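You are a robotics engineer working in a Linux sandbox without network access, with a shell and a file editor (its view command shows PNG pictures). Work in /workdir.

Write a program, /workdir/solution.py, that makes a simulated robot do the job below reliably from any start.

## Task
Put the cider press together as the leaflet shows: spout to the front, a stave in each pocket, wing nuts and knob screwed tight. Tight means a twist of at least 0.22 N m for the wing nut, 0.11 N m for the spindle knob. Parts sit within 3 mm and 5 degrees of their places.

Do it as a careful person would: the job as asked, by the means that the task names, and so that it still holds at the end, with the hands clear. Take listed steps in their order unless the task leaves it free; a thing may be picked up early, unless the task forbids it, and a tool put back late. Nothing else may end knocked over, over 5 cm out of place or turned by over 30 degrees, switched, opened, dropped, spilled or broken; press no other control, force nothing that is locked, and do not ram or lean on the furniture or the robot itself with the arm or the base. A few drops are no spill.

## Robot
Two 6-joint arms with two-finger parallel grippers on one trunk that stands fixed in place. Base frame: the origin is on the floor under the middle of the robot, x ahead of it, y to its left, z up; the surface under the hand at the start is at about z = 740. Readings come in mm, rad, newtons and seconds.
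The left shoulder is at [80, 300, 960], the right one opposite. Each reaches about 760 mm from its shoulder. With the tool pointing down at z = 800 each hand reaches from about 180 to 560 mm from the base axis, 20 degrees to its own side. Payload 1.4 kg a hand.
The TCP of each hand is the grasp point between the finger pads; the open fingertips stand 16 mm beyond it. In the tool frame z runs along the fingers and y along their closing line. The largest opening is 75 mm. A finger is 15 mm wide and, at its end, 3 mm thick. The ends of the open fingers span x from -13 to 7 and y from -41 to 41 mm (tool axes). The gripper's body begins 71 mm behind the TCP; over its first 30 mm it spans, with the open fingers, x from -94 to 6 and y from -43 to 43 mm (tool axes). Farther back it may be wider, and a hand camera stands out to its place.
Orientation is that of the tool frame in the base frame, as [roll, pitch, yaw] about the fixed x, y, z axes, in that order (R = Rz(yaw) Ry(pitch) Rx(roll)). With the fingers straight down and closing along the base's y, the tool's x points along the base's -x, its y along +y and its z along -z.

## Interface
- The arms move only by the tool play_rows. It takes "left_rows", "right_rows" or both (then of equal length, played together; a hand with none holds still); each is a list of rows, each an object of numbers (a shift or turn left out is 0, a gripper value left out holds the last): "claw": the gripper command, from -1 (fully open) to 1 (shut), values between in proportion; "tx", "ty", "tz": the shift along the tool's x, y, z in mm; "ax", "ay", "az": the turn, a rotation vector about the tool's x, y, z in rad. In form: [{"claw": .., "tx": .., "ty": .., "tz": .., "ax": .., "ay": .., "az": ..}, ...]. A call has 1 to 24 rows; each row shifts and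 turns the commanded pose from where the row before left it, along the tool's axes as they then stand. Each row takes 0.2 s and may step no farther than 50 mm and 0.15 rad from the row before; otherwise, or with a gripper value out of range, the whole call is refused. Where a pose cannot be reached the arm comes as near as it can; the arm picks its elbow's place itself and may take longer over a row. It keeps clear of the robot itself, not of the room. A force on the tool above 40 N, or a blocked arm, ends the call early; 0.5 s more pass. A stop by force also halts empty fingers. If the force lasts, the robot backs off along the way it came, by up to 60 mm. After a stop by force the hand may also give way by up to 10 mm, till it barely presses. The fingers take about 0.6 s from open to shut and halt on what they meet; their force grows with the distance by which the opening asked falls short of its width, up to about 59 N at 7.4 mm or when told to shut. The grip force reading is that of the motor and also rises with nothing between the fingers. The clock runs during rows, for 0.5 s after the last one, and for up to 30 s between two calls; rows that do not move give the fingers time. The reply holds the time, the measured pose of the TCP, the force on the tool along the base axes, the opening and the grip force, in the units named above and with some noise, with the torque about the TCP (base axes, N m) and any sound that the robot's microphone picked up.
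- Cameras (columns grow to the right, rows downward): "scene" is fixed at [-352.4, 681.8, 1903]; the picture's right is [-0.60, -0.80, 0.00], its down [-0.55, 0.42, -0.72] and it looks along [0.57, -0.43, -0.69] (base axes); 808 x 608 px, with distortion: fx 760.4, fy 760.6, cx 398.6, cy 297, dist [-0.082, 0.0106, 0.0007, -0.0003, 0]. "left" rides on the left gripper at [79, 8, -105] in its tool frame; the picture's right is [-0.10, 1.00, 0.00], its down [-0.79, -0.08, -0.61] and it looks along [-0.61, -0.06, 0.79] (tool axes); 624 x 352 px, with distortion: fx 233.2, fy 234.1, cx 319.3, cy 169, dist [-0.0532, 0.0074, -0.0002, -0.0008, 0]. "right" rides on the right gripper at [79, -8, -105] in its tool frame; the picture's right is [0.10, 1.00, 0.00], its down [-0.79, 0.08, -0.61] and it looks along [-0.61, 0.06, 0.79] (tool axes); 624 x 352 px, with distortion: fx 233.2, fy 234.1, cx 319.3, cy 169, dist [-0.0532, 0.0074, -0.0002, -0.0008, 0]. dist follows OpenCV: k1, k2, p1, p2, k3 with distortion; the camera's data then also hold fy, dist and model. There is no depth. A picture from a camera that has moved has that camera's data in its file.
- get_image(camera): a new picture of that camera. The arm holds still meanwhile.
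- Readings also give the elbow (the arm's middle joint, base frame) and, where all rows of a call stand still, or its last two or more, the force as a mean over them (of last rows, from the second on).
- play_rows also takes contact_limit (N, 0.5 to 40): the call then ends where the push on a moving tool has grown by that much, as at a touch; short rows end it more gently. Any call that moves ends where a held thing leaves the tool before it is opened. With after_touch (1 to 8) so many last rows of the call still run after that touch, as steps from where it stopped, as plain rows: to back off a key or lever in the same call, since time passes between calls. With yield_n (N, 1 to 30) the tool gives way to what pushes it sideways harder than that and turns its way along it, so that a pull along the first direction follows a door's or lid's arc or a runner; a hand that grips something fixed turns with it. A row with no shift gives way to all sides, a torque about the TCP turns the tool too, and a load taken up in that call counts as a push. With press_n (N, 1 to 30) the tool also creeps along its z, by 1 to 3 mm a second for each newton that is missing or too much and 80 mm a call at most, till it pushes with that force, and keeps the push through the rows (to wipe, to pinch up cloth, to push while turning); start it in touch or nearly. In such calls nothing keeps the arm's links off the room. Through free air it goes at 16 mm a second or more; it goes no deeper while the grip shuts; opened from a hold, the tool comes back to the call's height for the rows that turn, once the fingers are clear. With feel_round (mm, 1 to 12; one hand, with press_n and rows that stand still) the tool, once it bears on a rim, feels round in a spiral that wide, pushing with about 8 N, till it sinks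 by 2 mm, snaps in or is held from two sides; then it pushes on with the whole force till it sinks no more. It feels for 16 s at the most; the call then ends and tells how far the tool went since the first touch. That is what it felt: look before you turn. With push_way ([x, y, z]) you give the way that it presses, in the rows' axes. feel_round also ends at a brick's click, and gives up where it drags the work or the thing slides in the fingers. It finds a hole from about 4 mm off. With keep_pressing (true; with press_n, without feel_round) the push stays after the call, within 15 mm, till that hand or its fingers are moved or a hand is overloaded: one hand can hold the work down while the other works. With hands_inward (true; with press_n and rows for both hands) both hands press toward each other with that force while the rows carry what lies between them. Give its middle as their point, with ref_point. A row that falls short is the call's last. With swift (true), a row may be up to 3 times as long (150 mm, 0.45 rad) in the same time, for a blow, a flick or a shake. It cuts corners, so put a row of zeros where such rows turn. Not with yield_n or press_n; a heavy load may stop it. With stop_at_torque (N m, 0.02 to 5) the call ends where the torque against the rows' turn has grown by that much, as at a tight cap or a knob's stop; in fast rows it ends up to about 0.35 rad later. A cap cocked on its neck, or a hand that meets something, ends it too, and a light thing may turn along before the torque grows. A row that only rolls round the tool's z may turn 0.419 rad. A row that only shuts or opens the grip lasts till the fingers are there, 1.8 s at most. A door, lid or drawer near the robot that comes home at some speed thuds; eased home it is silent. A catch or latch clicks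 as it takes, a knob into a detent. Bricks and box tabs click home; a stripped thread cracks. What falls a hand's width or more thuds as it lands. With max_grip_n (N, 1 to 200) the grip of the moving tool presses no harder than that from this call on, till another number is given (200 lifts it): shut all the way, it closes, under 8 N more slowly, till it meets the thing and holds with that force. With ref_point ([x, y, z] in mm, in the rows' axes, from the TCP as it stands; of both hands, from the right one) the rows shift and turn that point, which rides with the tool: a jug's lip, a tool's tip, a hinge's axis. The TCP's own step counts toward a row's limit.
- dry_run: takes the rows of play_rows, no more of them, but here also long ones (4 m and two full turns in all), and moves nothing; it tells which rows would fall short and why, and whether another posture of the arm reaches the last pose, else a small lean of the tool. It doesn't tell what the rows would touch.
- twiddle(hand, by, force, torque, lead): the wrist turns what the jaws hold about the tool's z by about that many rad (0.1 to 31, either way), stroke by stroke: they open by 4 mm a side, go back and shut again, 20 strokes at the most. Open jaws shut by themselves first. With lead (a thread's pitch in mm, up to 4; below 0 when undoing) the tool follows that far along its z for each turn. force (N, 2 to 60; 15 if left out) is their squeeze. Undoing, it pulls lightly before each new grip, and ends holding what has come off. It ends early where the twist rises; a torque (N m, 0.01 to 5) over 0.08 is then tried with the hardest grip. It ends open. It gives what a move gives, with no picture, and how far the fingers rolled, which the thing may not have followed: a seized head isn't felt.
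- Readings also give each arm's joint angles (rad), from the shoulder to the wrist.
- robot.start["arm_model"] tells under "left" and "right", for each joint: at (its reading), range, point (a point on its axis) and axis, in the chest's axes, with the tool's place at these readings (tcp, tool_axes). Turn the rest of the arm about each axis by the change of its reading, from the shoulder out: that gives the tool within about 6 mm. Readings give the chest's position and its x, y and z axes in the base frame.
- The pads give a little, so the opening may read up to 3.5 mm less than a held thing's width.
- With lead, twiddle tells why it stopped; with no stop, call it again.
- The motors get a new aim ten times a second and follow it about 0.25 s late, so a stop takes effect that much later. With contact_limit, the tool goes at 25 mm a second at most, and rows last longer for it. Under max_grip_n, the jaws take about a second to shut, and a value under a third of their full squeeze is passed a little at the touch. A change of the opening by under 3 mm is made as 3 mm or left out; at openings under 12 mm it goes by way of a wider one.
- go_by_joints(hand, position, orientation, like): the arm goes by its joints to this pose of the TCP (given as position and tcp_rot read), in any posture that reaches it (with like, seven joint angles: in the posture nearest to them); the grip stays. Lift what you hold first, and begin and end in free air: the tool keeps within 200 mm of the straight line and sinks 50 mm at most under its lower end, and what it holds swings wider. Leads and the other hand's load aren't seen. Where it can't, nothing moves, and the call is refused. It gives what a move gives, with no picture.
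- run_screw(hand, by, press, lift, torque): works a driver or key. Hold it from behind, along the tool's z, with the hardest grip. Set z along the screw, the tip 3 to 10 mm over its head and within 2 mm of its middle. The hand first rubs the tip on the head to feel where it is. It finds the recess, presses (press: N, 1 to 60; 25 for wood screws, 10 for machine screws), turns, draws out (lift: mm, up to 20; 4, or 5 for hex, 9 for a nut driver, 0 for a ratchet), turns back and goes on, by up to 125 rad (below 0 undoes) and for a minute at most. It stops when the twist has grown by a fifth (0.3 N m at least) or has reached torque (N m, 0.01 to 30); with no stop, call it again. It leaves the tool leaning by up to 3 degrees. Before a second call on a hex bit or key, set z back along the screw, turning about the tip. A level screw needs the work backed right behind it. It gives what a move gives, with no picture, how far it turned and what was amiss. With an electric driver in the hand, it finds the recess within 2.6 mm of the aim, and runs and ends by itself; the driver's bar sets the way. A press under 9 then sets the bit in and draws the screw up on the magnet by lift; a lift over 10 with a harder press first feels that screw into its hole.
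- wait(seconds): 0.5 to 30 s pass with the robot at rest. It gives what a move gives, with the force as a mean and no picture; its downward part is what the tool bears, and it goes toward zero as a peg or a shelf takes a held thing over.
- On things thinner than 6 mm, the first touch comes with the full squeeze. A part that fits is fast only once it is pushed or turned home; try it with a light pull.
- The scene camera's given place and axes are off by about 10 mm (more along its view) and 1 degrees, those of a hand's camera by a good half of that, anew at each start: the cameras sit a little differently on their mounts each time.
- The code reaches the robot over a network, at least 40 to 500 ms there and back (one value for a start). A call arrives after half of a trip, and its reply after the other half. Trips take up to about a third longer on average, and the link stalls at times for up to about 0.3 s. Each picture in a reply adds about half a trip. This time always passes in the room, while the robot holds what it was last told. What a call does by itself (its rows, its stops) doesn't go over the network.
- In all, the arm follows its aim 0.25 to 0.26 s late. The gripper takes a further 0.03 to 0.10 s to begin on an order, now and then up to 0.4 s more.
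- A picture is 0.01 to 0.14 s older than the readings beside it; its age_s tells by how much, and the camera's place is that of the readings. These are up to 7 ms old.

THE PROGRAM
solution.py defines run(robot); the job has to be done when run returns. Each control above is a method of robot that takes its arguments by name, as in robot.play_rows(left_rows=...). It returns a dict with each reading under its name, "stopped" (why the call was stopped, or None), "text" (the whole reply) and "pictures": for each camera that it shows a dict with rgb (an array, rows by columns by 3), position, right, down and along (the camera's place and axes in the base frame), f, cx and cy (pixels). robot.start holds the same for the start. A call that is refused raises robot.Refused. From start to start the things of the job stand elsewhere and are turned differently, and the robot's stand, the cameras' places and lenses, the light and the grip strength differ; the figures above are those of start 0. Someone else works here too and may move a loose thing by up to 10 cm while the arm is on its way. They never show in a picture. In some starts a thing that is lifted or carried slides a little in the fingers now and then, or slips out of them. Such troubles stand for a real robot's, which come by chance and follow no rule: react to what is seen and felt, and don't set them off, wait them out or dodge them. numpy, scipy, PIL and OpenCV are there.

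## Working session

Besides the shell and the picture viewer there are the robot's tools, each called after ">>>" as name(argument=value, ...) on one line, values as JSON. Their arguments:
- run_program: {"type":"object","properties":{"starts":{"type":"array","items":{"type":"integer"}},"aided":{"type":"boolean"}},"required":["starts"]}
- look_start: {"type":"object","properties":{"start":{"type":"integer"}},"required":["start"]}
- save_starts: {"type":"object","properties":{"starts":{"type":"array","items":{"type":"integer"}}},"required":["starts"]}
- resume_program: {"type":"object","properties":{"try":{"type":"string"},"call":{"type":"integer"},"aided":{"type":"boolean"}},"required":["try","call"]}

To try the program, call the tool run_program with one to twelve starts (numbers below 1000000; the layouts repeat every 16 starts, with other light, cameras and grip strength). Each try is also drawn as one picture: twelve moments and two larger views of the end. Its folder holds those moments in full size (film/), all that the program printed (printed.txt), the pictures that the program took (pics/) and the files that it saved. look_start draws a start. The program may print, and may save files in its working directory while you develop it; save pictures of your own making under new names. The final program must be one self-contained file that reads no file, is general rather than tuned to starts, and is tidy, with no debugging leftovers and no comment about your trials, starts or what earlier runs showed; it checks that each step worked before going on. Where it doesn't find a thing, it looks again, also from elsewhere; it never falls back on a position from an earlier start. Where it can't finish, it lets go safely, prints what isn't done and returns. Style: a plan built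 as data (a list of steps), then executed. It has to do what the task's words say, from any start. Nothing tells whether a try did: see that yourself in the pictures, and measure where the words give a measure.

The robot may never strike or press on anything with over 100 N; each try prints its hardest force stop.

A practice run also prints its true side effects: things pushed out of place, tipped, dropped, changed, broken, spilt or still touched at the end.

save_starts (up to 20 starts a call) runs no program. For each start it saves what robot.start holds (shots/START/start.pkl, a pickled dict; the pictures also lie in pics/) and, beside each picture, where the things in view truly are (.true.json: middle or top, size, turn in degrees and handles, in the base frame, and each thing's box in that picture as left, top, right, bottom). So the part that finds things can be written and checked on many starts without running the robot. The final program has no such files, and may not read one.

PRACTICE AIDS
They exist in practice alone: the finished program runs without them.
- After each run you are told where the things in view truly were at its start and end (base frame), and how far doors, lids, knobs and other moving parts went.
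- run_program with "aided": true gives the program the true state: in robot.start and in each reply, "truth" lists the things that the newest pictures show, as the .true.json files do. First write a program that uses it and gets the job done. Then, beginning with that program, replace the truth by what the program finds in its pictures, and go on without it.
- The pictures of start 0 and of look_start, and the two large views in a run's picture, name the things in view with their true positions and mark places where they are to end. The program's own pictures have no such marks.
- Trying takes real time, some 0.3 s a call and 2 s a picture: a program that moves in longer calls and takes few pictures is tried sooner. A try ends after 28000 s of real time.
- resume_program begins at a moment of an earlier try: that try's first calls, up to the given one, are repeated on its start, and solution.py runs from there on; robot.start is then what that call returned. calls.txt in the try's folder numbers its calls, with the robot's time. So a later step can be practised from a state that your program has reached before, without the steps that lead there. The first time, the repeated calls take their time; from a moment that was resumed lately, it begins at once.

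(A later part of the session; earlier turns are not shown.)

```bash
cd /workdir; cat src/i_grips.py src/j_plan.py
```

```text
# ---------------------------------------------------------------- grips and room

# The tool's pose in a thing's frame as the fingers close and once the pads have squared the thing, its width there,
# the opening before and after, a rating, within how many degrees the pads square it (0 if they do not), whether
# it keeps still enough in them to be seated, and how much lower the fingertips go to bear on the table as they close.
Grip = collections.namedtuple("Grip", "pose settled width opening cost square firm dip", defaults=(0.0,))
PAD = np.array([-2.0, 0.0, 8.0])
ALONG, ACROSS, ALL_ROUND = (0, PI), (PI / 2, -PI / 2), degrees(0, 345, 15)
FAR, ARM_MARGIN = 40.0, 12.0


def pinches(point, headings, width, spare, cost=0.0, tilts=(-20, 75), back=0.0, poses=(np.eye(4),), square=0.0,
            firm=True, leans=(0,), ahead=0.0):
    """Grips with the pads on a point, or that far back or ahead of it, at every tilt about the closing line.

    Leaning ones meet the thing's faces at an angle and turn it as they close, which gives some more reach.
    """
    grips = []
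    for pose, heading, lean in itertools.product(poses, headings, leans):
        for tilt in degrees(*tilts, 5 if firm and not lean else 10):
            tools = (pose @ stand(*point, heading) @ turn(0, np.array([lean * DEG, 0])) @ tool_pose((0, 0, 0), 0, tilt)
                     @ shift(*-PAD - (ahead, 0, back)))
            grips.append(Grip(*tools, width, width + spare + abs(lean) / 4,
                              cost + min(abs(tilt - 0.3), 1) + (6 + abs(lean) / 4 if lean else 0), square, firm))
    return grips


def hand_points(opening):
    """Points on the fingers and the gripper's body, for one opening or many, and the room each point needs."""
    fingers, body = finger_points(0.0), GRIPPER_BODY.cloud(13)
    points = np.r_[fingers, body]
    apart = np.r_[np.sign(np.arange(len(fingers)) // 2 % 2 - 0.5), np.zeros(len(body))][:, None] * (0, 0.5, 0)
    return points + np.asarray(opening)[..., None, None] * apart, np.interp(points[:, 2], (-62, -10), (5, 0.5))


def yoke_grips():
    half, fine = turn(2, np.array(ALONG)), degrees(0, 352.5, 7.5)
    for y in (0, 35, 65, 90):
        yield from pinches((0, y, 33), ACROSS, 33.6, 14, (y / 30) ** 2, poses=half[:1 + (y > 0)], square=0.5)
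    for y in (-85, -60, -32, 32, 60, 85):
        sides = [shift(6.5 * side, y, 31) @ turn(1, side * PI / 2) @ turn(2, PI / 2) for side in (-1, 1)]
        yield from pinches((0, 0, 0), ALONG, 25.5, 14, 2 + (y / 30) ** 2, (-20, 60), poses=sides, square=0.7,
                           firm=abs(y) < 70, leans=(0, -15, 15, -30, 30))
    for z in (53, 55):
        yield from pinches((0, 0, z), degrees(0, 300, 60), 26.8, 14, 1.5 * (z - 51), (10, 75))
    yield from pinches((0, 0, 55), degrees(30, 330, 60), 30.6, 12, 5, (10, 75), firm=False)
    yield from pinches((0, 0, 91), ALONG + ACROSS, 9.6, 14, 4, (10, 110), 3)
    yield from pinches((0, 0, 78), fine, 22, 14, 6, (20, 90), firm=False)
    yield from pinches((0, 0, 98), fine, 7.4, 14, 7, (20, 90), 1, firm=False)


def wheel_grips():
    rim = turn(2, ALL_ROUND)
    for z, tilts in ((7, (0, 30)), (8, (35, 65))):
        yield from pinches((23, 0, z), ALONG, 7, 11, 0.5, tilts, 4, rim[::6], 1.5)
        yield from pinches((29, 0, z), ALONG, 7, 11, 1.5, tilts, 4, rim[::6], 1.5)
        yield from pinches((0, 0, z + 1), degrees(45, 315, 90), 33.4, 9, 0, tilts, 3)
        yield from pinches((48, 0, z), ACROSS, 11.5, 11, 5, tilts, 4, rim, firm=False)


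def table_grips(kind, pose):
    """Grips with the fingertips sliding on the table: on a washer, or on the wings of a nut that lies level."""
    floor = apply(pose, SHAPES[kind].points)[:, 2].min()
    if floor < TABLE + 4 and kind == "washer":
        height, headings, width = 1, ALL_ROUND, 25
    elif floor < TABLE + 4 and kind == "nut" and lean_of(pose) > 0.7 and abs(pose[2, 0]) < 0.17:
        height, headings, width = 17, np.add(ACROSS, math.atan2(pose[1, 0], pose[0, 0])), 45
    else:
        return []
    spot, grips = np.r_[(pose @ shift(z=height))[:2, 3], max(floor, TABLE) + 1.6], []
    for heading, tilt in itertools.product(headings, degrees(-30, 40, 5)):
        tool = inv(pose) @ tool_pose(spot, heading, tilt) @ shift(-np.clip(20 * tilt, -4, 4), 0, -FINGERTIP)
        grips.append(Grip(tool, tool, width, width + 11, 3 + 2 * abs(tilt), 0.0, True, 3.0))
    return grips


@functools.lru_cache(None)
def grips_on(kind):
    """Every way to hold a kind of thing that keeps the rest of the hand off it."""
    rim, half = turn(2, ALL_ROUND), turn(2, np.array(ALONG))
    grips = {
        "pan": lambda: pinches((78.5, 0, 15), ACROSS, 3, 11, 0, (-20, 55), 0, turn(2, degrees(0, 350, 10)), 1.5),
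        "stave": lambda: [*pinches((0, 0, 87), ACROSS, 10, 12, square=0.35),
                          *pinches((0, 0, 88), ALONG, 32, 9, 1, square=0.6),
                          *pinches((0, 0, 93), ACROSS, 10, 8, 2, back=3, square=0.35),
                          *pinches((0, 0, 94), ALONG, 32, 6, 3, back=3, square=0.6),
                          *pinches((0, 0, 98.5), ALONG, 32, 7, 5, (20, 75), 3, square=0.6),
                          *pinches((0, 7, 93), ACROSS, 10, 8, 2.5, back=3, poses=half, square=0.35)],
        "hoop": lambda: pinches((60.2, 0, 17), ACROSS, 13.7, 9, 0, (0, 55), poses=rim),
        "plate": lambda: [*pinches((0, 0, 88), ALL_ROUND, 29.6, 14, 0, (0, 70)),
                          *pinches((0, 0, 93), degrees(0, 352.5, 7.5), 29.6, 14, 3, (70, 80), 3),
                          *pinches((0, 0, 96), degrees(0, 352.5, 7.5), 29.6, 14, 4, (83, 83), 3)],
        "yoke": yoke_grips,
        "washer": lambda: [*pinches((0, 0, 1), ALL_ROUND, 25, 9, 0, (0, 60), 4),
                           *pinches((0, 0, 1), degrees(0, 355, 5), 25, 9, 4, (10, 45), 5.5, ahead=4)],
        "nut": lambda: [*pinches((0, 0, 12), ALONG, 18.8, 10),
                        *pinches((0, 0, 17), ACROSS, 45, 12, 1.5, (-110, 110), 3.5),
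                        *table_grips("nut", shift(z=TABLE) @ LYING["nut"]),
                        *pinches((0, 0, 7.5), ACROSS, 10, 12, 4, (-40, 40), 4, firm=False,
                                 poses=half @ shift(z=5) @ turn(2, PI / 2) @ turn(1, PI / 2))],
        "wheel": wheel_grips,
        "knob": lambda: pinches((0, 0, 12), ALL_ROUND, 26, 12, 0, (0, 70))}[kind]()
    kept = []
    for grip in grips:
        (shut, _), (wide, need) = hand_points(grip.width), hand_points(grip.opening)
        stem = LIMBS[5].cloud(13) - WRIST_TO_TCP
        checks = (grip.settled, shut, -3.5), (grip.pose, wide, need), (grip.pose, stem, 6), (grip.settled, stem, 6)
        if all((SHAPES[kind].distances(apply(tool, points)) > room).all() for tool, points, room in checks):
            kept.append(grip)
    return kept


def way_out(tools):
    """The direction in which open fingers leave a thing: backward and up, square to the closing line."""
    closing = tools[..., :3, 1]
    return unit(UP - closing * closing[..., 2:] - tools[..., :3, 2])


class Room:
    """What one arm has to keep clear of: the furniture, the things, the robot itself."""

    def __init__(self, belief, hand, without=(), other_arm=True, more=()):
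        self.belief, self.hand = belief, hand
        (front, back), (right, left) = belief.table
        furniture = [((front - 25, back), (right, left + 25), (TABLE - 100, TABLE)),
                     ((back, back + 200), (right, left), (TABLE, 2000)), ((0, back), (right - 200, right), (TABLE, 2000))]
        items = [(boxes("table", ranges), np.eye(4)) for ranges in furniture] + [(TRUNK, np.eye(4)), *more]
        items += [(shape_of(name), belief.pose(name)) for name in belief.things()
                  if name not in without and belief.parent[name] != hand]
        arm = arm_shapes(belief.arm(OTHER[hand])[0], belief.opening[OTHER[hand]]) if other_arm else []
        self.items = []
        for group, margin in ((items, 0), (arm, ARM_MARGIN)):
            for shape, pose in group:
                corners = apply(pose, shape.points)
                self.items.append((shape, inv(pose), corners.min(0) - FAR - margin, corners.max(0) + FAR + margin, margin))

    def distances(self, points):
        """How far each point is from everything, up to FAR."""
        flat = points.reshape(-1, 3)
        out, (x, y, z) = np.full(len(flat), FAR), np.ascontiguousarray(flat.T)
        for shape, back, low, high, margin in self.items:
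            near = np.flatnonzero((z < high[2]) & (y > low[1]) & (y < high[1]) & (x > low[0]) & (x < high[0])
                                  & (z > low[2]))
            if len(near):
                out[near] = np.minimum(out[near], shape.distances(apply(back, flat[near])) - margin)
        return out.reshape(points.shape[:-1])

    def clearance(self, tools, opening, held=None):
        """The room left round the arm, and round the points of a held thing, with the tool at each pose."""
        frames = self.belief.links_at(self.hand, self.belief.joints_to_read(self.hand, tools))
        points, need = hand_points(opening)
        parts = [(apply(tools, points), need), (apply(tools, LIMBS[5].cloud(13) - WRIST_TO_TCP), 4),
                 (apply(frames[3], LIMBS[3].cloud(22)), 10), (apply(frames[2], LIMBS[2].cloud(28)), 12)]
        if held is not None:
            parts.append((apply(tools, held), 2))
        return np.min([(self.distances(points) - need).min(-1) for points, need in parts], 0)


def arm_shapes(frames, opening):
    return [(gripper_shape(round(opening), 2.0), frames[-1])] + [(shape, frames[link]) for link, shape in LIMBS.items()]
# ---------------------------------------------------------------- planning transfers

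# Where a thing is let go: on what, its pose there, the height from which it comes straight down to that pose,
# how far it then still falls, how far it must be turnable in the grip, a rating, and whether that is its seat.
Place = collections.namedtuple("Place", "parent pose rise drop twist cost final", defaults=(0.0, 0.0, 0.0, False))
Transfer = collections.namedtuple("Transfer", "hand grip place cost")
LEAST_ROOM = 0.05
BACK_OFF = 50.0
REGRASP_COST = 9.0
# Farther ahead than this, a thing is hard to get at once the press stands before it.
EASY_REACH = 635.0
# The torque (N m) that the wrist bears with ease; under much more it lags so far that the arm counts as blocked.
WRIST_LOAD = 0.8
# How things may be set down on the table on their way, besides upright; a nut on its wings, where it cannot roll.
LYING = {"nut": shift(0, 8, 13.4) @ turn(0, 123 * DEG), "yoke": shift(-31, 0, 17) @ turn(1, PI / 2),
         "stave": shift(-50, 0, 5) @ turn(1, PI / 2)}
# Where a fingertip hooks into a ring: how far from its middle, and how high.
HOOKS = {"hoop": (34, 9), "wheel": (31, 4)}


def lift_for(belief, name):
    """How far a thing has to go straight up to be clear of all the others."""
    room, heights = Room(belief, "left", [name], False), np.arange(20, 230, 8)
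    points = apply(belief.pose(name), shape_of(name).cloud()) + heights[:, None, None] * UP
    return float(heights[(room.distances(points).min(1) > 6).argmax()])


def spare_places(belief, name, shun=None, apart=100):
    """Free places, about so far apart, where a thing can be set down and taken anew; if need be away from a point.

    They are on the table; the yoke also has its cradle, the wheel the empty rack, and a nut the top of the yoke.
    """
    shape, room, here = shape_of(name), Room(belief, "left", [name], False), belief.pose(name)
    (front, back), (right, left) = belief.table
    rests = [np.eye(4)] if kind_of(name) != "stave" else []
    if kind_of(name) in LYING and (lean_of(here) > 0.7 or not rests):
        rests.append(LYING[kind_of(name)])
    xs = np.arange(front + np.clip(12 + 0.8 * shape.radius, 38, 60), min(back - 60, 700), 20)
    spots = np.array([(x, y, TABLE) for x in xs for y in np.arange(max(right + 80, -560), min(left - 80, 560), 20)])
    room.items = room.items[4:]
    free = room.distances(spots[:, None] + [(r * math.cos(a), r * math.sin(a), 10) for a in degrees(0, 330, 30)
                                            for r in (0, 0.25 * shape.radius, 0.5 * shape.radius + 20)]).min(1)
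    worth = free - 0.1 * np.abs(spots[:, 0] - 380) - 0.02 * np.abs(spots[:, 1]) + 15 * (spots[:, 0] == xs[0])
    worth[free < 5] = -np.inf
    places = []
    while len(places) < 2.2e6 * len(rests) / apart ** 2 and worth.max() > -np.inf:
        spot = spots[worth.argmax()]
        worth[np.linalg.norm(spots - spot, axis=1) < apart] = -np.inf
        for rest, yaw in itertools.product(rests, degrees(0, 340, 20)):
            pose = stand(*spot, yaw) @ rest
            points = apply(pose, shape.cloud(12))
            clear = room.distances(points).min()
            away = shun is None or np.linalg.norm(points - shun, axis=1).min() > 170
            if clear > 10 and away and points[:, 0].min() > front + 8:
                places.append(Place(None, pose, 25.0, cost=(FAR - clear) / 12 + length(spot - here[:3, 3]) / 400))
    if name == "yoke" and "cradle" in belief.local:
        places = [place._replace(cost=place.cost + 4) for place in places]
        far = max(belief.pose("cradle")[0, 3] - EASY_REACH, 0)
        places += [Place("cradle", stand(0, 0, 9.2, yaw), 30.0, cost=far / 2) for yaw in ALONG]
    if name in NUTS and belief.parent.get("yoke") == "base" and shun is None:
        places += [Place("yoke", stand(0, y, YOKE_TOP, yaw), 25.0, cost=4) for y in (-48, 48) for yaw in ALL_ROUND[:12]]
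    if name == "wheel" and "rack" in belief.local and not belief.children("rack"):
        places += [Place("rack", stand(0, y, 25.5, yaw), 25.0, cost=1.5)
                   for y in (-25, 25) for yaw in degrees(0, 345, 15)]
    return places


def find_hook(belief, name):
    """A hand, a pose of its shut fingers just inside a ring's near rim, and the pull that brings the ring nearer."""
    pose, shape, (radius, height), best = belief.pose(name), shape_of(name), HOOKS[kind_of(name)], []
    for hand in HANDS:
        room, toward = Room(belief, hand, [name], False), shoulder(hand) - pose[:3, 3]
        for aside, far in itertools.product(degrees(-50, 50, 10), (90, 60)):
            spot = stand(*pose[:3, 3], math.atan2(toward[1], toward[0]) + aside)
            pull = far * spot[:3, 0]
            swept = apply(pose, shape.cloud()) + np.linspace(0.2, 1, 5)[:, None, None] * pull + 5 * UP
            if room.distances(swept).min() < 4:
                continue
            tools = np.array([spot @ tool_pose((radius - inset, 0, height), PI, tilt) @ turn(2, roll) @ shift(z=-FINGERTIP)
                              for inset in (0, 6) for tilt in degrees(25, 50, 5) for roll in (0, *ACROSS)])
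            stations = np.array([tools, moved(tools, 25 * UP), moved(tools, pull)])
            reach = joint_room(belief.joints_to_read(hand, stations)).min(0) - LEAST_ROOM
            past = shape.distances(apply(inv(pose) @ tools, finger_points(0.0)).reshape(-1, 3)).reshape(len(tools), -1)
            clear = np.minimum(room.clearance(stations, 0).min(0), past.min(1) - 2)
            best += [(far / 30 - abs(aside) + min(clear[k], 2) + min(10 * reach[k], 1.5) - 4 * tools[k, 2, 2], hand,
                      tools[k], pull) for k in np.flatnonzero((reach > 0) & (clear > 0))]
    return max(best, key=lambda item: item[0])[1:] if best else None


class Transfers:
    """The search for a hand and a grip that take a thing to one of its places, by way of others if need be."""

    def __init__(self, belief, name, goals, more=(), failed=(), held=None, without=(), lift=None, leeway=0.0):
        self.belief, self.name, self.goals, self.held, self.failed = belief, name, list(goals), held, failed
        self.leeway = leeway
        self.grips = grips_on(kind_of(name)) + table_grips(kind_of(name), belief.pose(name))
        self.rooms = [Room(belief, hand, [name, *without], False, more) for hand in HANDS]
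        self.places = [Place(None, belief.pose(name), lift_for(belief, name) if lift is None else lift)]

    def stations(self, places, grips):
        """The tool's poses at places with grips (arrays that broadcast): shut on the thing, and open."""
        rise, twist = (np.array([getattr(p, field) for p in places.flat]).reshape(places.shape)
                       for field in ("rise", "twist"))
        poses = np.array([(self.belief.pose(p.parent) @ p.pose) for p in places.flat]).reshape(places.shape + (4, 4))
        tools = poses @ grips
        shut = [tools, moved(tools, rise[..., None] * UP), moved(tools, rise[..., None] * UP / 2)]
        if twist.any():
            tools = poses @ turn(2, -twist) @ grips
            shut.append(tools)
        return poses, shut, [moved(tools, far * way_out(tools)) for far in (BACK_OFF, 0, 10, 25)]

    def leeways(self):
        """How much less room than usual will do for each grip: the one that already holds the thing has more."""
        return np.r_[np.zeros(len(self.grips) - 1), 1.5 * (self.held is not None)] + self.leeway

    def rough_costs(self, places):
        """The cost of each hand and grip at each place, from reach alone."""
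        closing, settled = np.array([g[:2] for g in self.grips]).transpose(1, 0, 2, 3)
        costs, leeway = [], self.leeways()
        for place in places:
            poses, shut, wide = self.stations(as_array([place]), settled if costs else closing)
            tools = np.array(shut[:2] + shut[3:] + wide[:1])
            camera = apply(shut[0], np.array([(98.0, 0, -90)]))[:, 0]
            low = (camera[:, 2] < TABLE - leeway) & (camera[:, 0] > self.belief.table[0, 0])
            joints = [self.belief.joints_to_read(hand, tools) for hand in HANDS]
            room = joint_room(np.array(joints)).min(1)
            spare = np.array([self.belief.spare_reach(hand, each[0]) for hand, each in zip(HANDS, joints)])
            strain = 4 * np.maximum(1 - room / 0.3, 0) ** 2 + (4 + 8 * place.final) * np.maximum(1 - spare / 9, 0) ** 2
            centre = apply(poses[0], shape_of(self.name).middle * UP * 0.8)
            levers = np.array([wrist_lever(hand, each[0], centre) for hand, each in zip(HANDS, joints)])
            strain += 80 * np.maximum(WEIGHTS[kind_of(self.name)] * levers / 1000 - WRIST_LOAD, 0)
            fit = (room > np.maximum(LEAST_ROOM - leeway / 40, 0.005)) & ~low & np.array([g.firm or not place.final for g in self.grips])
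            costs.append(np.where(fit, strain + place.cost + [g.cost / 2 + 0.05 for g in self.grips], np.inf).ravel())
        return np.array(costs)

    def clearances(self, rows, columns):
        """The room that a hand and grip (by column) have at a place (by row), coming and going."""
        out = np.zeros(len(rows))
        for side, room in enumerate(self.rooms):
            own = np.flatnonzero(columns // len(self.grips) == side)
            if len(own):
                grips = [self.grips[k % len(self.grips)] for k in columns[own]]
                holds = np.array([grip.settled if row else grip.pose for grip, row in zip(grips, rows[own])])
                poses, shut, wide = self.stations(as_array(self.places)[rows[own]], holds)
                width, opening = np.array([(g.width, g.opening) for g in grips]).T
                points, need = hand_points(opening)
                near = apply(np.linalg.inv(poses) @ np.array(wide[2:]), points)
                past = shape_of(self.name).distances(near.reshape(-1, 3)).reshape(near.shape[:-1]) - need
                past[:, [grip is self.grips[-1] and self.held is not None for grip in grips]] = np.inf
                out[own] = np.min([room.clearance(np.array(shut), width).min(0), 3 * past.min((0, 2)),
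                                   room.clearance(np.array(wide), opening).min(0)], 0)
        return out

    def search(self, vias=()):
        """The first transfer of the cheapest chain, or None.  Room is checked only where a chain would need it."""
        holder = self.belief.parent[self.name]
        if holder in HANDS:
            self.grips = self.grips * bool(vias) + [self.held._replace(settled=inv(self.belief.local[self.name]))]
        self.places = self.places[:1] + self.goals + list(vias)
        costs, rows = self.rough_costs(self.places), np.arange(len(self.places))
        costs[1 + len(self.goals):] += REGRASP_COST / 2
        checked, goals = np.isinf(costs), (rows > 0) & (rows <= len(self.goals))
        if holder in HANDS:
            costs[0], checked[0] = np.inf, True
            costs[0, (HANDS.index(holder) + 1) * len(self.grips) - 1] = 0.1
        for hand, grip, place in self.failed:
            gaps = np.array([gap(grip.pose, other.pose) for other in self.grips])
            alike = np.flatnonzero((gaps < (15, 0.2)).all(1)) + HANDS.index(hand) * len(self.grips)
            for row, other in enumerate(self.places):
                if row == 0 if place is None else row and gap(place.pose, other.pose) < (9, 0.2) and other.parent == place.parent:
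                    costs[row, alike] += 6
        for attempt in range(150):
            weights = costs + 0.1 * attempt * ~checked
            (come, come_grips), (go, go_grips) = chain_costs(weights, rows == 0), chain_costs(weights, goals)
            if np.isinf(go[0]):
                return None
            chain, row = [], 0
            while not goals[row]:
                column = (weights[row] + go_grips).argmin()
                chain += [(row, column), ((weights[:, column] + go).argmin(), column)]
                row = chain[-1][0]
            if all(checked[entry] for entry in chain):
                side, k = divmod(chain[0][1], len(self.grips))
                return Transfer(HANDS[side], self.grips[k], self.places[chain[1][0]], go[0])
            through = weights + np.minimum(come[:, None] + go_grips, go[:, None] + come_grips)
            through[checked] = np.inf
            picks = {entry for entry in chain if not checked[entry]}
            for part in (rows[:1], rows[goals], rows[1 + len(self.goals):]):
                flat = through[part].ravel()
                near = np.flatnonzero(flat < go[0] + 3)
                picks |= {(part[k // costs.shape[1]], k % costs.shape[1]) for k in near[np.argsort(flat[near])[:40]]}
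            entries = tuple(np.array(list(picks)).T)
            clear = np.maximum(self.clearances(*entries) + self.leeways()[entries[1] % len(self.grips)], 1e-9)
            costs[entries] += np.where(clear > 1e-9, 4 / (1 + clear) + 1.5 * np.maximum(1 - clear / 10, 0), np.inf)
            checked[entries] = True
        return None


def chain_costs(weights, ends):
    """The cheapest chain of places (rows) and grips (columns) from each place and each grip to one of the ends."""
    places = np.where(ends, 0.0, np.inf)
    for _ in range(4):
        grips = (weights + places[:, None]).min(0)
        places = np.minimum(places, (weights + grips).min(1))
    return places, grips


def as_array(items):
    out = np.empty(len(items), object)
    for k, item in enumerate(items):
        out[k] = item
    return out
```

```bash
cd /workdir; cat src/k_paths.py src/l_arms.py src/m_steps.py
```

```text
# ---------------------------------------------------------------- planning paths and views

REST = {hand: np.array([12 * SIDE[hand], -22, 100, 70, 0, 0]) * DEG for hand in HANDS}
PATH_ROOM = 18.0


def held_points(belief, hand):
    held = [apply(belief.local[name], shape_of(name).cloud(10)) for name in belief.children(hand)]
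    return held[0] if held else None


def joint_line(hand, start, end, step):
    """Joint angles from one posture to another, so close that no piece of the hand moves farther than the step."""
    ends = apply(links(hand, np.linspace(start, end, 7))[-1], np.array([(0, 0, 60.0), (150, 0, -100), (-150, 0, -100)]))
    count = np.linalg.norm(np.diff(ends, axis=0), axis=2).max() * 6 / step
    return np.linspace(start, end, max(math.ceil(count), 1) + 1)


def find_path(belief, hand, goal, opening, other_arm=True):
    """Postures (as read) through which the arm gets to a goal posture with room to spare, or None."""
    room, held, start = Room(belief, hand, (), other_arm), held_points(belief, hand), belief.joints[hand]

    def tools_at(joints):
        return belief.links_at(hand, joints)[-1] @ belief.local[hand]

    ends = tools_at(np.array([start, goal]))
    tight = room.clearance(ends, opening, held)
    if tight[1] < -1.5:
        return None

    def pinch(joints):
        """For each posture: 0 with ample room, up to 1 with the least that will do, and beyond that infinity."""
        tools = tools_at(joints)
        away = np.linalg.norm(tools[:, None, :3, 3] - ends[:, :3, 3], axis=2)
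        ample = np.minimum((np.minimum(tight, 6) - 2 + 0.2 * away).min(1), PATH_ROOM)
        least = np.minimum((np.minimum(tight, 4) - 2.1 + 0.02 * away).min(1), 6)
        part = np.maximum(ample - room.clearance(tools, opening, held), 0) / (ample - least)
        return np.where(part > 1, np.inf, part)

    nodes = [REST[hand]]
    for joints, tool in zip((start, goal), ends):
        near = [moved(tool, far * way) for far in (45, 100, 170) for way in (UP, way_out(tool), -tool[:3, 2])]
        near += [moved(tool, (45 * math.cos(a), 45 * math.sin(a), 15)) for a in degrees(0, 300, 60)]
        near = belief.joints_to_read(hand, np.array(near)) + joints - belief.joints_to_read(hand, tool)
        tucked = [np.r_[q[0], REST[hand][1:4] * part + q[1:4] * (1 - part), q[4:]]
                  for q in (joints, near[3]) for part in (0.35, 0.7, 1)]
        nodes += [*near, *tucked]
    random = np.random.default_rng(0)
    for extra in (0, 60):
        pool = np.array(nodes)
        pool = np.r_[pool, pool[random.integers(len(pool), size=extra)] + random.normal(0, 0.25, (extra, 6))]
        pool = pool[joint_room(pool) > 0.02]
        pool = np.r_[[start, goal], pool[pinch(pool) <= 1]]
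        lengths = np.linalg.norm((pool[:, None] - pool) * (1, 1, 0.8, 0.5, 0.4, 0.25), axis=2) + 0.05
        checked = set()
        for attempt in range(400):
            far, before = dijkstra(lengths, False, 0, True)
            if np.isinf(far[1]):
                break
            chain = [1]
            while chain[-1]:
                chain.append(before[chain[-1]])
            for a, b in zip(chain, chain[1:]):
                if (a, b) not in checked:
                    checked |= {(a, b), (b, a)}
                    worst = pinch(joint_line(hand, pool[a], pool[b], 12))
                    lengths[a, b] = lengths[b, a] = lengths[a, b] * (1 + 10 * worst.mean()) + 3 * worst.max() ** 2
                    if worst.max() > (attempt > 300):
                        break
            else:
                return pool[chain[::-1]]
    return None


def view_worth(camera, points, blockers, unlike, steep):
    """How well a camera sees the points: from near, from the side or steeply, and not as another camera does."""
    seen = apply(inv(camera), points)
    shown = (np.abs(seen[:, :2]) < seen[:, 2:] * (1.1, 0.65)).all(1)
    for shape, pose in blockers:
        back = inv(pose)
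        shown[shown] = ~shape.hides(apply(back, camera[:3, 3]), apply(back, points[shown]))
    sight = points.mean(0) - camera[:3, 3]
    askew = 1.0 if unlike is None else 0.35 + length(np.cross(unit(sight * (1, 1, 0)), unit(unlike * (1, 1, 0))))
    slope = min(-unit(sight)[2], 0.85) ** 3 if steep else 0.6 + length(unit(sight)[:2])
    return shown.mean() * 200 / length(sight) * askew * slope


def find_views(belief, hand, points, unlike=None, keep_off=(), steep=False):
    """Postures from which a hand's camera sees some points, the best first; None stands for staying put."""
    middle, mount = points.mean(0), belief.local[hand + " camera"]
    room = Room(belief, hand, (), True, keep_off)
    tools = []
    for heading, tilt, far, aside in itertools.product(degrees(-120, 120, 20), degrees(-30, 75, 15), (190, 250, 330),
                                                       (-0.5, 0, 0.5)):
        tool = tool_pose((0, 0, 0), heading, tilt)
        tools.append(moved(tool, middle - apply(tool @ mount, far * unit(np.array([aside, -0.33, 1])))))
    tools = np.array(tools)
    tools = tools[joint_room(belief.joints_to_read(hand, tools)) > 0.1]
    hopes = np.array([view_worth(tool @ mount, middle[None], (), unlike, steep) for tool in tools])
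    tools = tools[np.argsort(-hopes * np.random.default_rng(0).uniform(0.6, 1, len(hopes)))[:260]]
    tools = np.r_[[belief.pose(hand)], tools]
    clear = room.clearance(tools, FULL_OPENING) > PATH_ROOM + 4
    blockers = [(shape_of(name), belief.pose(name)) for name in belief.things()
                if length(belief.pose(name)[:3, 3] - middle) < shape_of(name).radius + 200]
    blockers += arm_shapes(belief.arm(OTHER[hand])[0], belief.opening[OTHER[hand]])
    rated = []
    for k in np.flatnonzero(clear)[:45]:
        own = gripper_shape(round(FULL_OPENING), 2.0), tools[k]
        worth = view_worth(tools[k] @ mount, points, [*blockers, own], unlike, steep)
        rated.append((worth * (1 if k else 1.25), belief.joints_to_read(hand, tools[k]) if k else None))
    return [joints for worth, joints in sorted(rated, key=lambda item: -item[0]) if worth > 0]
# ---------------------------------------------------------------- moving the arms

# How far each joint trails its aim for friction, and how far it gives for each N m.
DEADBAND = np.array([0.05, 0.24, 0.16, 0.08, 0.08, 0.08]) * DEG
SOFTNESS = np.array([0.72, 0.72, 0.72, 5.7, 5.7, 5.7]) * DEG
COMMANDED = np.r_[JOINT_LOW[:2], STRAIGHT, JOINT_LOW[3:]] + 0.005, JOINT_HIGH - 0.005
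ROW_MM, ROW_RAD, MOST_ROWS = 32.0, 0.11, 24
NO_PUSH, LEVEL = np.zeros(3), np.array([1, 1, 0.0])
# A joint that ends farther than this from its goal in free air shows that the robot's aim is not the one kept here.
TRACKING = 0.9 * DEG
HELD_BACK = 7.0


class Mishap(Exception):
    """Something went otherwise than planned; a new look and a new try may mend it."""


class Arms:
    """The robot's controls, with the belief kept up to date."""

    def __init__(self, robot):
        self.robot, self.reply, self.belief = robot, robot.start, Belief()
        self.belief.begin(self.reply, self.reply["pictures"]["scene"])
        self.aim = {hand: tool_read(self.reply, hand) for hand in HANDS}
        self.sag, self.adrift = {hand: np.zeros(6) for hand in HANDS}, set()

    def view(self, camera):
        return View(self.belief, camera, self.robot.get_image(camera=camera)["pictures"][camera])

    def play(self, hand, aims, opening=None, claw_row=0, **options):
        """Command the tool through some poses; the answer says whether it got through them."""
        aims = [pose for a, b in zip([self.aim[hand], *aims], aims) for pose in line(a, b, 48, 0.145)]
        rows = [dict(zip(("tx", "ty", "tz", "ax", "ay", "az"), six_of(inv(a) @ b).tolist()))
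                for a, b in zip([self.aim[hand], *aims], aims)]
        if opening is not None:
            rows[claw_row]["claw"] = float(np.clip(1 - 2 * opening / FULL_OPENING, -1, 1))
        for k in range(0, len(rows), MOST_ROWS):
            self.reply = self.robot.play_rows(**{hand + "_rows": rows[k:k + MOST_ROWS]}, **options)
            self.belief.read(self.reply)
            if self.reply["stopped"] or "out of reach" in self.reply["text"]:
                self.guess_aim(hand)
                self.adrift.add(hand)
                return False
        self.aim[hand] = aims[-1]
        return True

    def guess_aim(self, hand):
        """Take the robot's aim to be the one at which the arm, with its load, would rest where it is."""
        joints, (weight, centre) = self.belief.joints[hand], self.belief.load(hand)
        self.aim[hand] = links(hand, joints + SOFTNESS * joint_torques(links(hand, joints), centre, weight * UP))[-1]

    def drive(self, hand, joints, opening=None, push=None, **options):
        """Take the joints through some readings, leading each by its friction and its load.

        A push (N, in the base's axes) is what the tool would exert if it were held at those readings.  Without one
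        the way is taken to be free, and what the arm falls short tells the load's weight.
        """
        belief, frames = self.belief, links(hand, joints)
        weight, centre = belief.load(hand)
        went = np.diff(np.r_[[belief.joints[hand]], joints], axis=0)
        lead = DEADBAND * np.clip(went / (0.15 * DEG), -1, 1) + self.sag[hand]
        lead += SOFTNESS * joint_torques(frames, centre, weight * UP + (0 if push is None else push))
        led = joints + lead
        led += np.maximum(COMMANDED[0][2] - led[:, 2:3], 0) * (0, -0.5, 1, -0.5, 0, 0)
        aims = list(links(hand, np.clip(led, *COMMANDED))[-1])
        settling = min(round(np.abs(went[-1]).max() / 0.025), 3)
        done = self.play(hand, aims + aims[-1:] * settling, opening, **options)
        self.short = joints[-1] - belief.joints[hand]
        if done and push is None:
            lost = hand in self.adrift and np.abs(self.short).max() > TRACKING
            self.adrift.discard(hand)
            if lost:
                self.sag[hand] = np.zeros(6)
                self.guess_aim(hand)
                return self.drive(hand, np.linspace(belief.joints[hand], joints[-1], 4)[1:])
            self.learn_load(hand, SOFTNESS * joint_torques(frames, centre, UP)[-1])
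        return done

    def learn_load(self, hand, per_newton):
        """Put down what the last move fell short to the weight of the load, and the rest to the arm's own sag."""
        short, weights = self.short, self.belief.weights
        for kind in map(kind_of, self.belief.children(hand)):
            more = per_newton @ short / (per_newton @ per_newton + (1.2 * DEG / weights[kind]) ** 2)
            more = np.clip(weights[kind] + more, 0.55 * WEIGHTS[kind], 1.5 * WEIGHTS[kind]) - weights[kind]
            weights[kind] += more
            short = short - more * per_newton
        self.sag[hand] = np.clip(self.sag[hand] + short - 0.7 * np.clip(short, -0.2 * DEG, 0.2 * DEG), -DEG, DEG)

    def follow(self, hand, postures, opening=None):
        """Go by the joints through some postures, halting briefly at each."""
        joints = []
        for start, end in zip([self.belief.joints[hand], *postures], postures):
            tools = links(hand, np.linspace(start, end, 9))[-1]
            rows = 8 * np.max([gap(a, b) for a, b in zip(tools, tools[1:])], 0) / (ROW_MM, ROW_RAD)
            part = np.linspace(0, 1, math.ceil(rows.max() * 1.15) + 2)[1:, None]
            joints += list(start + (end - start) * (part - 0.15 * np.sin(2 * PI * part) / (2 * PI)))
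        done = self.drive(hand, np.array(joints), opening)
        if done and not self.belief.children(hand) and np.abs(self.short).max() > TRACKING:
            self.adrift.add(hand)
            return self.drive(hand, np.array(joints[-1:] * 3))
        return done

    def trace(self, hand, poses, push=NO_PUSH, **options):
        """Go through some true poses while in touch with something."""
        tools = np.array([self.belief.reading_for(hand, pose) for pose in poses])
        return self.drive(hand, joints_for(hand, tools), push=push, **options)

    def steer(self, hand, pose, pace=ROW_MM, opening=None, **options):
        """Go straight to where the tool truly is at a pose."""
        tools = line(tool_read(self.reply, hand), self.belief.reading_for(hand, pose), pace, ROW_RAD)
        return self.drive(hand, joints_for(hand, tools), opening, **options)

    def home_in(self, hand, pose, near=1.1, ways=1.0):
        """Bring the pads, or the thing they hold, close to where they are with the tool at a pose nearby.

        Each move ends a little at random, so it is repeated, with some of what stays amiss added to the next.
        The answer is no if the arm is held back.
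        """
        point, lead = next((self.belief.local[name][:3, 3] for name in self.belief.children(hand)), PAD), np.zeros(3)
        for attempt in range(9):
            amiss = (apply(pose, point) - apply(self.belief.pose(hand), point)) * ways
            if length(amiss) < near + 0.2 * max(attempt - 2, 0):
                break
            lead = np.clip(lead + 0.5 * amiss * (attempt > 0), -4, 4)
            if attempt > 1 and length(amiss) > HELD_BACK or not self.steer(hand, moved(pose, lead), push=NO_PUSH):
                return False
        return True

    def shut(self, hand):
        """Shut the fingers, again if a stop halts them; the answer is their opening."""
        for _ in range(3):
            if self.play(hand, [self.aim[hand]], 0):
                return self.belief.opening[hand]
        raise Mishap(f"the {hand} fingers cannot shut: {self.reply['stopped']}")

    def slide(self, hand, pose, point, weight):
        """Drag a thing over its support till its point, in the tool's frame, is where it is with the tool at a pose.

        The push against its friction grows while the moves fall short, and shrinks when they go too far.
        """
        force, amiss = 0.0, None
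        for _ in range(12):
            before, amiss = amiss, (apply(pose, point) - apply(self.belief.pose(hand), point)) * LEVEL
            if before is not None:
                if length(amiss) < 0.7:
                    return
                left = np.clip(amiss @ before / (before @ before + 0.1), -1, 1)
                force = np.clip(force + 0.15 * weight * left, 0, 1.5 * weight)
            self.steer(hand, pose, push=force * unit(amiss))
# ---------------------------------------------------------------- the plan

# A step puts a thing on another: the seats it may take, the yaws it may have there, how far above its seat it first
# meets what it goes onto or into, how far above the seat it may be let go, the twist it must take (N m), and the
# parts with some play that are then checked for being in the middle of it.
Step = collections.namedtuple("Step", "name on seats yaws entry drops torque trued", defaults=((0,), 0.0, ()))
YOKE_SEAT = 158.0
POCKETS = [turn(2, angle) @ shift(56, 0, 3.2) for angle in POCKET_ANGLES]
POSTS = [shift(0, side * POST_Y, YOKE_SEAT + YOKE_TOP) for side in (1, -1)]
ON_WASHERS = [post @ shift(z=2.5) for post in POSTS]
THREADED = ("nut", "knob")

PLAN = [
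    Step("pan", "base", [shift(z=25.8)], [0], 178.2),
    *(Step("stave", "pan", POCKETS, ALONG, 17.8, (0, 4, 8, 12, 14)) for _ in POCKETS),
    Step("hoop", "pan", [shift(z=86)], ALL_ROUND, 17.4, (8, 11), trued=["hoop"]),
    Step("plate", "pan", [shift(z=21.8)], ALL_ROUND, 84.6, trued=["plate", "hoop"]),
    Step("yoke", "base", [shift(z=YOKE_SEAT)], ALONG, 39.6, trued=["hoop"]),
    *(Step("washer", "base", POSTS, ALL_ROUND, 14.1, (5, 7, 9)) for _ in POSTS),
    # Both nuts are started before either is tightened, so that a jolt cannot throw a washer off its post.
    *(Step("nut", "base", ON_WASHERS, ALL_ROUND, 11.6, (9,), torque, ["hoop"] if torque else ())
      for torque in (0, 0.22) for _ in POSTS),
    Step("wheel", "yoke", [shift(z=80)], degrees(0, 270, 90), 22.4, trued=["wheel"]),
    Step("knob", "yoke", [shift(z=93.7)], ALL_ROUND, 9.0, (6,), 0.11)]
HOVER = 9.0
# Nothing but care keeps these on the press's axis.
CENTRED = ("hoop", "plate")


def seat_places(step, seats):
    twist = 0.8 * (step.name in THREADED)
    return [Place(step.on, seat @ stand(0, 0, drop, yaw), step.entry - drop + HOVER, drop, twist,
                  (drop - step.drops[0]) / 4, True) for seat in seats for yaw in step.yaws for drop in step.drops]


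def on_axis(belief, pose):
    """A pose on the pan, shifted to midway between the pan's axis and the base's."""
    return moved(pose, (inv(belief.local["pan"]) / 2 - pose)[:3, 3] * LEVEL)


def pocket_order(belief, stave, step):
    """The order of the pockets, planned backward: the one that is easiest beside all the others comes last."""
    pan, left, order = belief.pose(step.on), list(step.seats), []
    while left:
        left.sort(key=lambda seat: (pan @ seat)[0, 3])
        costs = []
        while len(costs) < len(left) and min(costs, default=np.inf) > 4:
            seat = left[len(costs)]
            standing = [(shape_of(stave), pan @ other) for other in left if other is not seat]
            found = Transfers(belief, stave, seat_places(step, [seat]), standing, without=STAVES).search()
            costs.append(found.cost if found else 100)
        order.insert(0, left.pop(int(np.argmin(costs))))
    return order
```

```bash
cd /workdir; cat src/n_look.py src/p_screw.py
```

```text
# ---------------------------------------------------------------- getting about and looking

SOUGHT = ("leaflet", "pan", "wheel", "base", "rack", "plate", "hoop", "yoke", "cradle", "rest", *NUTS, "knob")
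# Postures that leave the scene camera a free view, and poses (of the left hand) that overlook the table.
PARKED = {hand: np.array([85 * SIDE[hand], -15, 125, 65, 0, 0]) * DEG for hand in HANDS}
LOOKOUTS = (((330, 370, 1020), 15, 15), ((340, 250, 1080), -15, 22), ((340, 150, 1010), -35, 12))
# How far a thing may be off and still count as seen where it was believed to be.
ASTRAY = spread(5, 6)


def lookout(hand, point, heading, tilt):
    return joints_for(hand, tool_pose(np.multiply(point, (1, SIDE[hand], 1)), heading * SIDE[hand] * DEG, tilt * DEG))


class Scout(Arms):
    """Arms that find their way and look at things."""

    def travel(self, hand, joints, opening=None):
        """Go to a posture by a free path; the other arm makes way if it must."""
        wide = self.belief.opening[hand] if opening is None else opening
        path = find_path(self.belief, hand, joints, wide)
        if path is None and find_path(self.belief, hand, joints, wide, False) is not None:
            self.go(OTHER[hand], REST[OTHER[hand]])
            path = find_path(self.belief, hand, joints, wide)
        if path is None:
            raise Mishap(f"the {hand} arm finds no free path")
        if not self.follow(hand, path[1:], opening):
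            raise Mishap(f"the {hand} arm was stopped on its way: {self.reply['stopped']}")

    def go(self, hand, joints):
        """Go to a posture if there is a free path; the answer says whether the arm is there."""
        if length(self.belief.joints[hand] - joints) < 0.1:
            return True
        path = find_path(self.belief, hand, joints, self.belief.opening[hand])
        return path is not None and self.follow(hand, path[1:])

    def make_way(self, hand, tools, opening):
        """Send the other arm to rest if it stands near any of the poses that this hand is to take."""
        room = Room(self.belief, hand)
        room.items = room.items[-1 - len(LIMBS):]
        if room.clearance(np.array(tools), opening, held_points(self.belief, hand)).min() < PATH_ROOM:
            self.go(OTHER[hand], REST[OTHER[hand]])

    def look(self, camera, *wanted, skip=(), most=3):
        """Take a picture and learn from it; a loose thing that is plainly gone from its spot is sought around it."""
        view = self.view(camera)
        view.correct(wanted, skip, most)
        if any(fit.good for fit in view.fits.values()):
            for name, fit in list(view.fits.items()):
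                if fit.seen > 60 and fit.support < 0.25 and name in SOUGHT[1:] and self.belief.parent[name] is None:
                    self.seek(name, [view], self.belief.middle(name)[:2, None] + (-150, 150))
        return view

    def survey(self):
        """Learn the cameras' mounts, the table and where every thing is."""
        unfitted = {hand for hand in HANDS if not View(self.belief, hand, self.reply["pictures"][hand]).fit_mount(hand)}
        for hand in HANDS:
            self.follow(hand, [np.r_[self.belief.joints[hand][0], REST[hand][1:]], PARKED[hand]])
        scene = self.view("scene")
        scene.learn_tint()
        scene.find_table()
        views = [self.seek_missing(scene)]
        for pose in LOOKOUTS:
            for hand in HANDS:
                self.follow(hand, [lookout(hand, *pose)])
                view = self.view(hand)
                if hand in unfitted and view.fit_mount(hand):
                    unfitted.remove(hand)
                if pose is LOOKOUTS[0]:
                    view.learn_tint()
                view.correct(most=8)
                views.append(self.seek_missing(view))
        scene = self.view("scene")
        scene.correct(most=8)
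        for name in SOUGHT[1:]:
            self.seek(name, [*views, scene])
        if "base" not in self.belief.local:
            self.find("base")
        self.belief.table = self.belief.pose("base")[:2, 3:] + TABLE_ROUND_BASE

    def seek(self, name, views, area=None):
        """Seek a thing in some views; where it was believed to be it stays, unless they show it elsewhere."""
        search, known = Search(self.belief, name), name in self.belief.local
        for view in views:
            search.add(view)
        if known:
            search.propose(None, self.belief.pose(name), spread(2, 2))
        if not known or search.guesses[0].merit < BEYOND_DOUBT:
            for view in views:
                search.scan(view, area)
        if (best := search.best()) and not (known and search.alike(best.pose, self.belief.pose(name))):
            search.settle()

    def seek_missing(self, view):
        for name in SOUGHT:
            if name not in self.belief.local:
                self.seek(name, [view])
        return view

    def free_hands(self, point):
        """The hands that hold nothing, the one nearer to a point first."""
        return sorted((hand for hand in HANDS if not self.belief.children(hand)),
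                      key=lambda hand: length(shoulder(hand) - point))

    def take_post(self, hand, points, unlike=None, keep_off=(), stay=True, steep=False):
        """Bring a hand's camera to where it sees some points, from aside of a line of sight if one is given."""
        for joints in find_views(self.belief, hand, points, unlike, keep_off, steep)[:5]:
            if joints is None:
                if stay:
                    return True
            elif (path := find_path(self.belief, hand, joints, FULL_OPENING)) is not None:
                if self.follow(hand, path[1:], FULL_OPENING):
                    return True
                self.go(hand, REST[hand])
                break
        return False

    def inspect(self, name, slack=ASTRAY, steep=False):
        """Look at a thing afresh; the answer says whether it is seen about where it is believed to be."""
        belief = self.belief
        points, middle = apply(belief.pose(name), shape_of(name).cloud()), belief.middle(name)
        points = points[::len(points) // 40 + 1]
        for hand in self.free_hands(middle):
            if self.take_post(hand, points, middle - belief.pose(hand + " camera")[:3, 3], (), False, steep):
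                if self.look(hand, skip=[name]).match(name, slack=slack):
                    return True
        return False

    def search_views(self, near):
        """Ever more views of the table, beginning with those of a spot above it and of the table below that."""
        ring = np.array([(math.cos(a), math.sin(a), 0) for a in degrees(0, 330, 30)])
        unknown = [(boxes("table", ((-90, 90), (-90, 90), (0, 100))), shift(*near[:2], TABLE))]
        for points in (near + 30 * ring + 10 * UP, np.r_[near[:2], TABLE + 30] + 100 * ring):
            for hand in self.free_hands(near):
                if self.take_post(hand, points, keep_off=unknown):
                    yield self.look(hand)
        for hand in HANDS:
            self.go(hand, PARKED[hand])
        yield self.look("scene", most=8)
        for pose, hand in itertools.product(LOOKOUTS, self.free_hands(near)):
            if self.go(hand, lookout(hand, *pose)):
                yield self.look(hand, most=6)

    def perches(self, name):
        """Where a thing may sit other than on the table: in its holder, or in its place in the press."""
        found = [(holder, pose) for holder, held in CONTENTS.items() if name in held for pose in held.values()]
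        step = next((step for step in PLAN if step.name == kind_of(name)), None)
        if step and (step.on == "base" or self.belief.parent.get(step.on) == "base"):
            found += [(step.on, seat @ stand(0, 0, z, yaw)) for seat in step.seats
                      for z in ((0, step.entry - 2) if step.name in THREADED else (0,))
                      for yaw in (step.yaws[:12] if step.name == "nut" else step.yaws[:1])]
        return [(parent, pose) for parent, pose in found if parent in self.belief.local]

    def find(self, name):
        """Search for a thing that is not where it was believed to be, or that was never seen."""
        belief = self.belief
        if (holder := belief.parent.get(name)) in CONTENTS and not self.inspect(holder):
            self.find(holder)
        near = belief.middle(name) if name in belief.local else np.r_[belief.table.mean(1), TABLE]
        near[2] = max(near[2], TABLE)
        search = Search(belief, name)
        for parent, local in self.perches(name):
            search.propose(parent, local, PERCHED)
        for view in self.search_views(near):
            search.add(view)
            search.scan(view)
            if name in PARTS:
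                search.scan(view, near[:2, None] + (-150, 150), FLOORS[1:])
            if len(search.views) > 1 and search.settle() and self.inspect(name):
                return
        raise Mishap(f"the {name} is nowhere to be seen")
# ---------------------------------------------------------------- screwing

# For each kind of screw: its width between the pads, the opening that passes round it, the pads' height on it, how
# much lower they take it while there is room, its pitch, and whether it has wings.
Screw = collections.namedtuple("Screw", "width opening height dip pitch winged")
SCREWS = {"nut": Screw(18.8, 58, 12, 3, 1.5, True), "knob": Screw(26, 40, 13.5, 0, 1.25, False)}
# How far a nut's wings can be askew between the shut pads.
WING_PLAY = 24 * DEG
HEADINGS = degrees(-180, 175, 5)


def screw_tools(axis, screw, headings, tilt):
    """The tool's poses round a screw's axis."""
    return axis @ turn(2, np.asarray(headings)) @ tool_pose((0, 0, screw.height), 0, tilt) @ shift(*-PAD)


def find_sweep(belief, name, seat):
    """The hand and tilt that turn a screw farthest in one stroke, and the headings of that stroke, clockwise."""
    screw, home = SCREWS[kind_of(name)], unturned(belief.pose(belief.parent[name]) @ seat)
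    sweeps = []
    for hand, tilt in itertools.product(HANDS, degrees(10, 70, 10)):
        tools = screw_tools(home, screw, HEADINGS, tilt)
        joints = belief.joints_to_read(hand, np.array([tools, moved(tools, 12 * UP)]))
        free = ((joint_room(joints) > LEAST_ROOM) & (belief.spare_reach(hand, joints) > 5)).all(0)
        if free.any():
            free[free] = Room(belief, hand, [name], False).clearance(tools[free], screw.opening) > 0
            span = max((list(run) for ok, run in itertools.groupby(range(len(free)), free.__getitem__) if ok),
                       key=len, default=[])[::-1]
            sweeps.append((min(len(span), 31) - 4 * abs(tilt - 0.5), hand, tilt, HEADINGS[span]))
    if not sweeps or max(sweep[0] for sweep in sweeps) < 6:
        raise Mishap(f"no hand can turn the {name}")
    return max(sweeps, key=lambda sweep: sweep[0])[1:]


class Fitter(Handler):
    """Arms that also run nuts and knobs down their threads."""

    def screw_down(self, name, seat, torque):
        """Turn a screw stroke by stroke till it lies on its seat and bears well over the twist asked for."""
        belief, screw = self.belief, SCREWS[kind_of(name)]
        hand, tilt, headings = find_sweep(belief, name, seat)

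        def height():
            return (inv(seat) @ belief.local[name])[2, 3]

        def axis():
            level = max(height() - screw.dip, min(height(), -1))
            return unturned(belief.pose(belief.parent[name]) @ seat) @ shift(z=level)

        def tools(at):
            return screw_tools(axis(), screw, at, tilt)

        def heading():
            closing = (inv(axis()) @ belief.pose(hand))[:3, 1]
            return math.atan2(-closing[0], closing[1])

        def swing(to, **options):
            count = math.ceil(abs(to - heading()) / 0.13 + 0.01)
            return self.trace(hand, tools(np.linspace(heading(), to, count + 1)[1:]), **options)

        middle = tools(headings[len(headings) // 2])
        self.make_way(hand, tools(headings), screw.opening)
        self.travel(hand, belief.joints_to_read(hand, moved(middle, 35 * way_out(middle))), screw.opening)
        self.look(hand, name)
        self.steer(hand, tools(headings[len(headings) // 2]), 10)
        stalls = misses = 0
        for _ in range(60):
            self.look(hand, name, most=2)
            askew = screw.winged * wrap(headings - yaw_of(inv(axis()) @ belief.pose(name)), PI)
            beyond = np.maximum(np.maximum(-askew - WING_PLAY - 10 * DEG * (height() > 2.5), askew - 0.7 * WING_PLAY), 0)
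            first = (headings - 6 * beyond)[:-3].argmax()
            swing(headings[first])
            self.home_in(hand, tools(headings[first]), 2)
            width, tight, went = self.shut(hand), False, 0.0
            if held := -4.5 < width - screw.width < 1.5 + 8 * screw.winged:
                tight = (not swing(headings[-1], stop_at_torque=torque)
                         and self.tighten(hand, axis(), torque, headings[-1] - heading()))
                went = heading() - headings[first] + askew[first] - np.clip(askew[first], -WING_PLAY, WING_PLAY)
            self.play(hand, [self.aim[hand]], screw.opening)
            belief.local[name] = belief.local[name] @ stand(0, 0, screw.pitch * went / (2 * PI), went)
            belief.loosen(name, spread((0.1, 0.1, 0.4), (0.5, 0.5, 15)) * (1 if held else 4))
            if (misses := misses + (not held)) > 3:
                raise Mishap(f"the fingers closed to {width} mm on the {name}")
            stalls = stalls + 1 if tight and (not stalls or went > -45 * DEG) else int(tight)
            if stalls == 2:
                self.back_off(hand)
                self.look(hand, name)
                return
        raise Mishap(f"the {name} does not get tight")

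    def tighten(self, hand, axis, torque, room):
        """Turn on in small steps; the answer says whether the twist stayed well above the one asked for."""
        tool, twists = self.belief.pose(hand), []
        for angle in np.arange(0, max(room, -50 * DEG), -4 * DEG)[1:]:
            self.trace(hand, [axis @ turn(2, angle) @ inv(axis) @ tool] * 2)
            twists.append(self.reply[hand + "_ft_torque"][2])
            if len(twists) > 1 and np.mean(twists[-2:]) > 2 * torque + 0.05:
                return True
        return False
```

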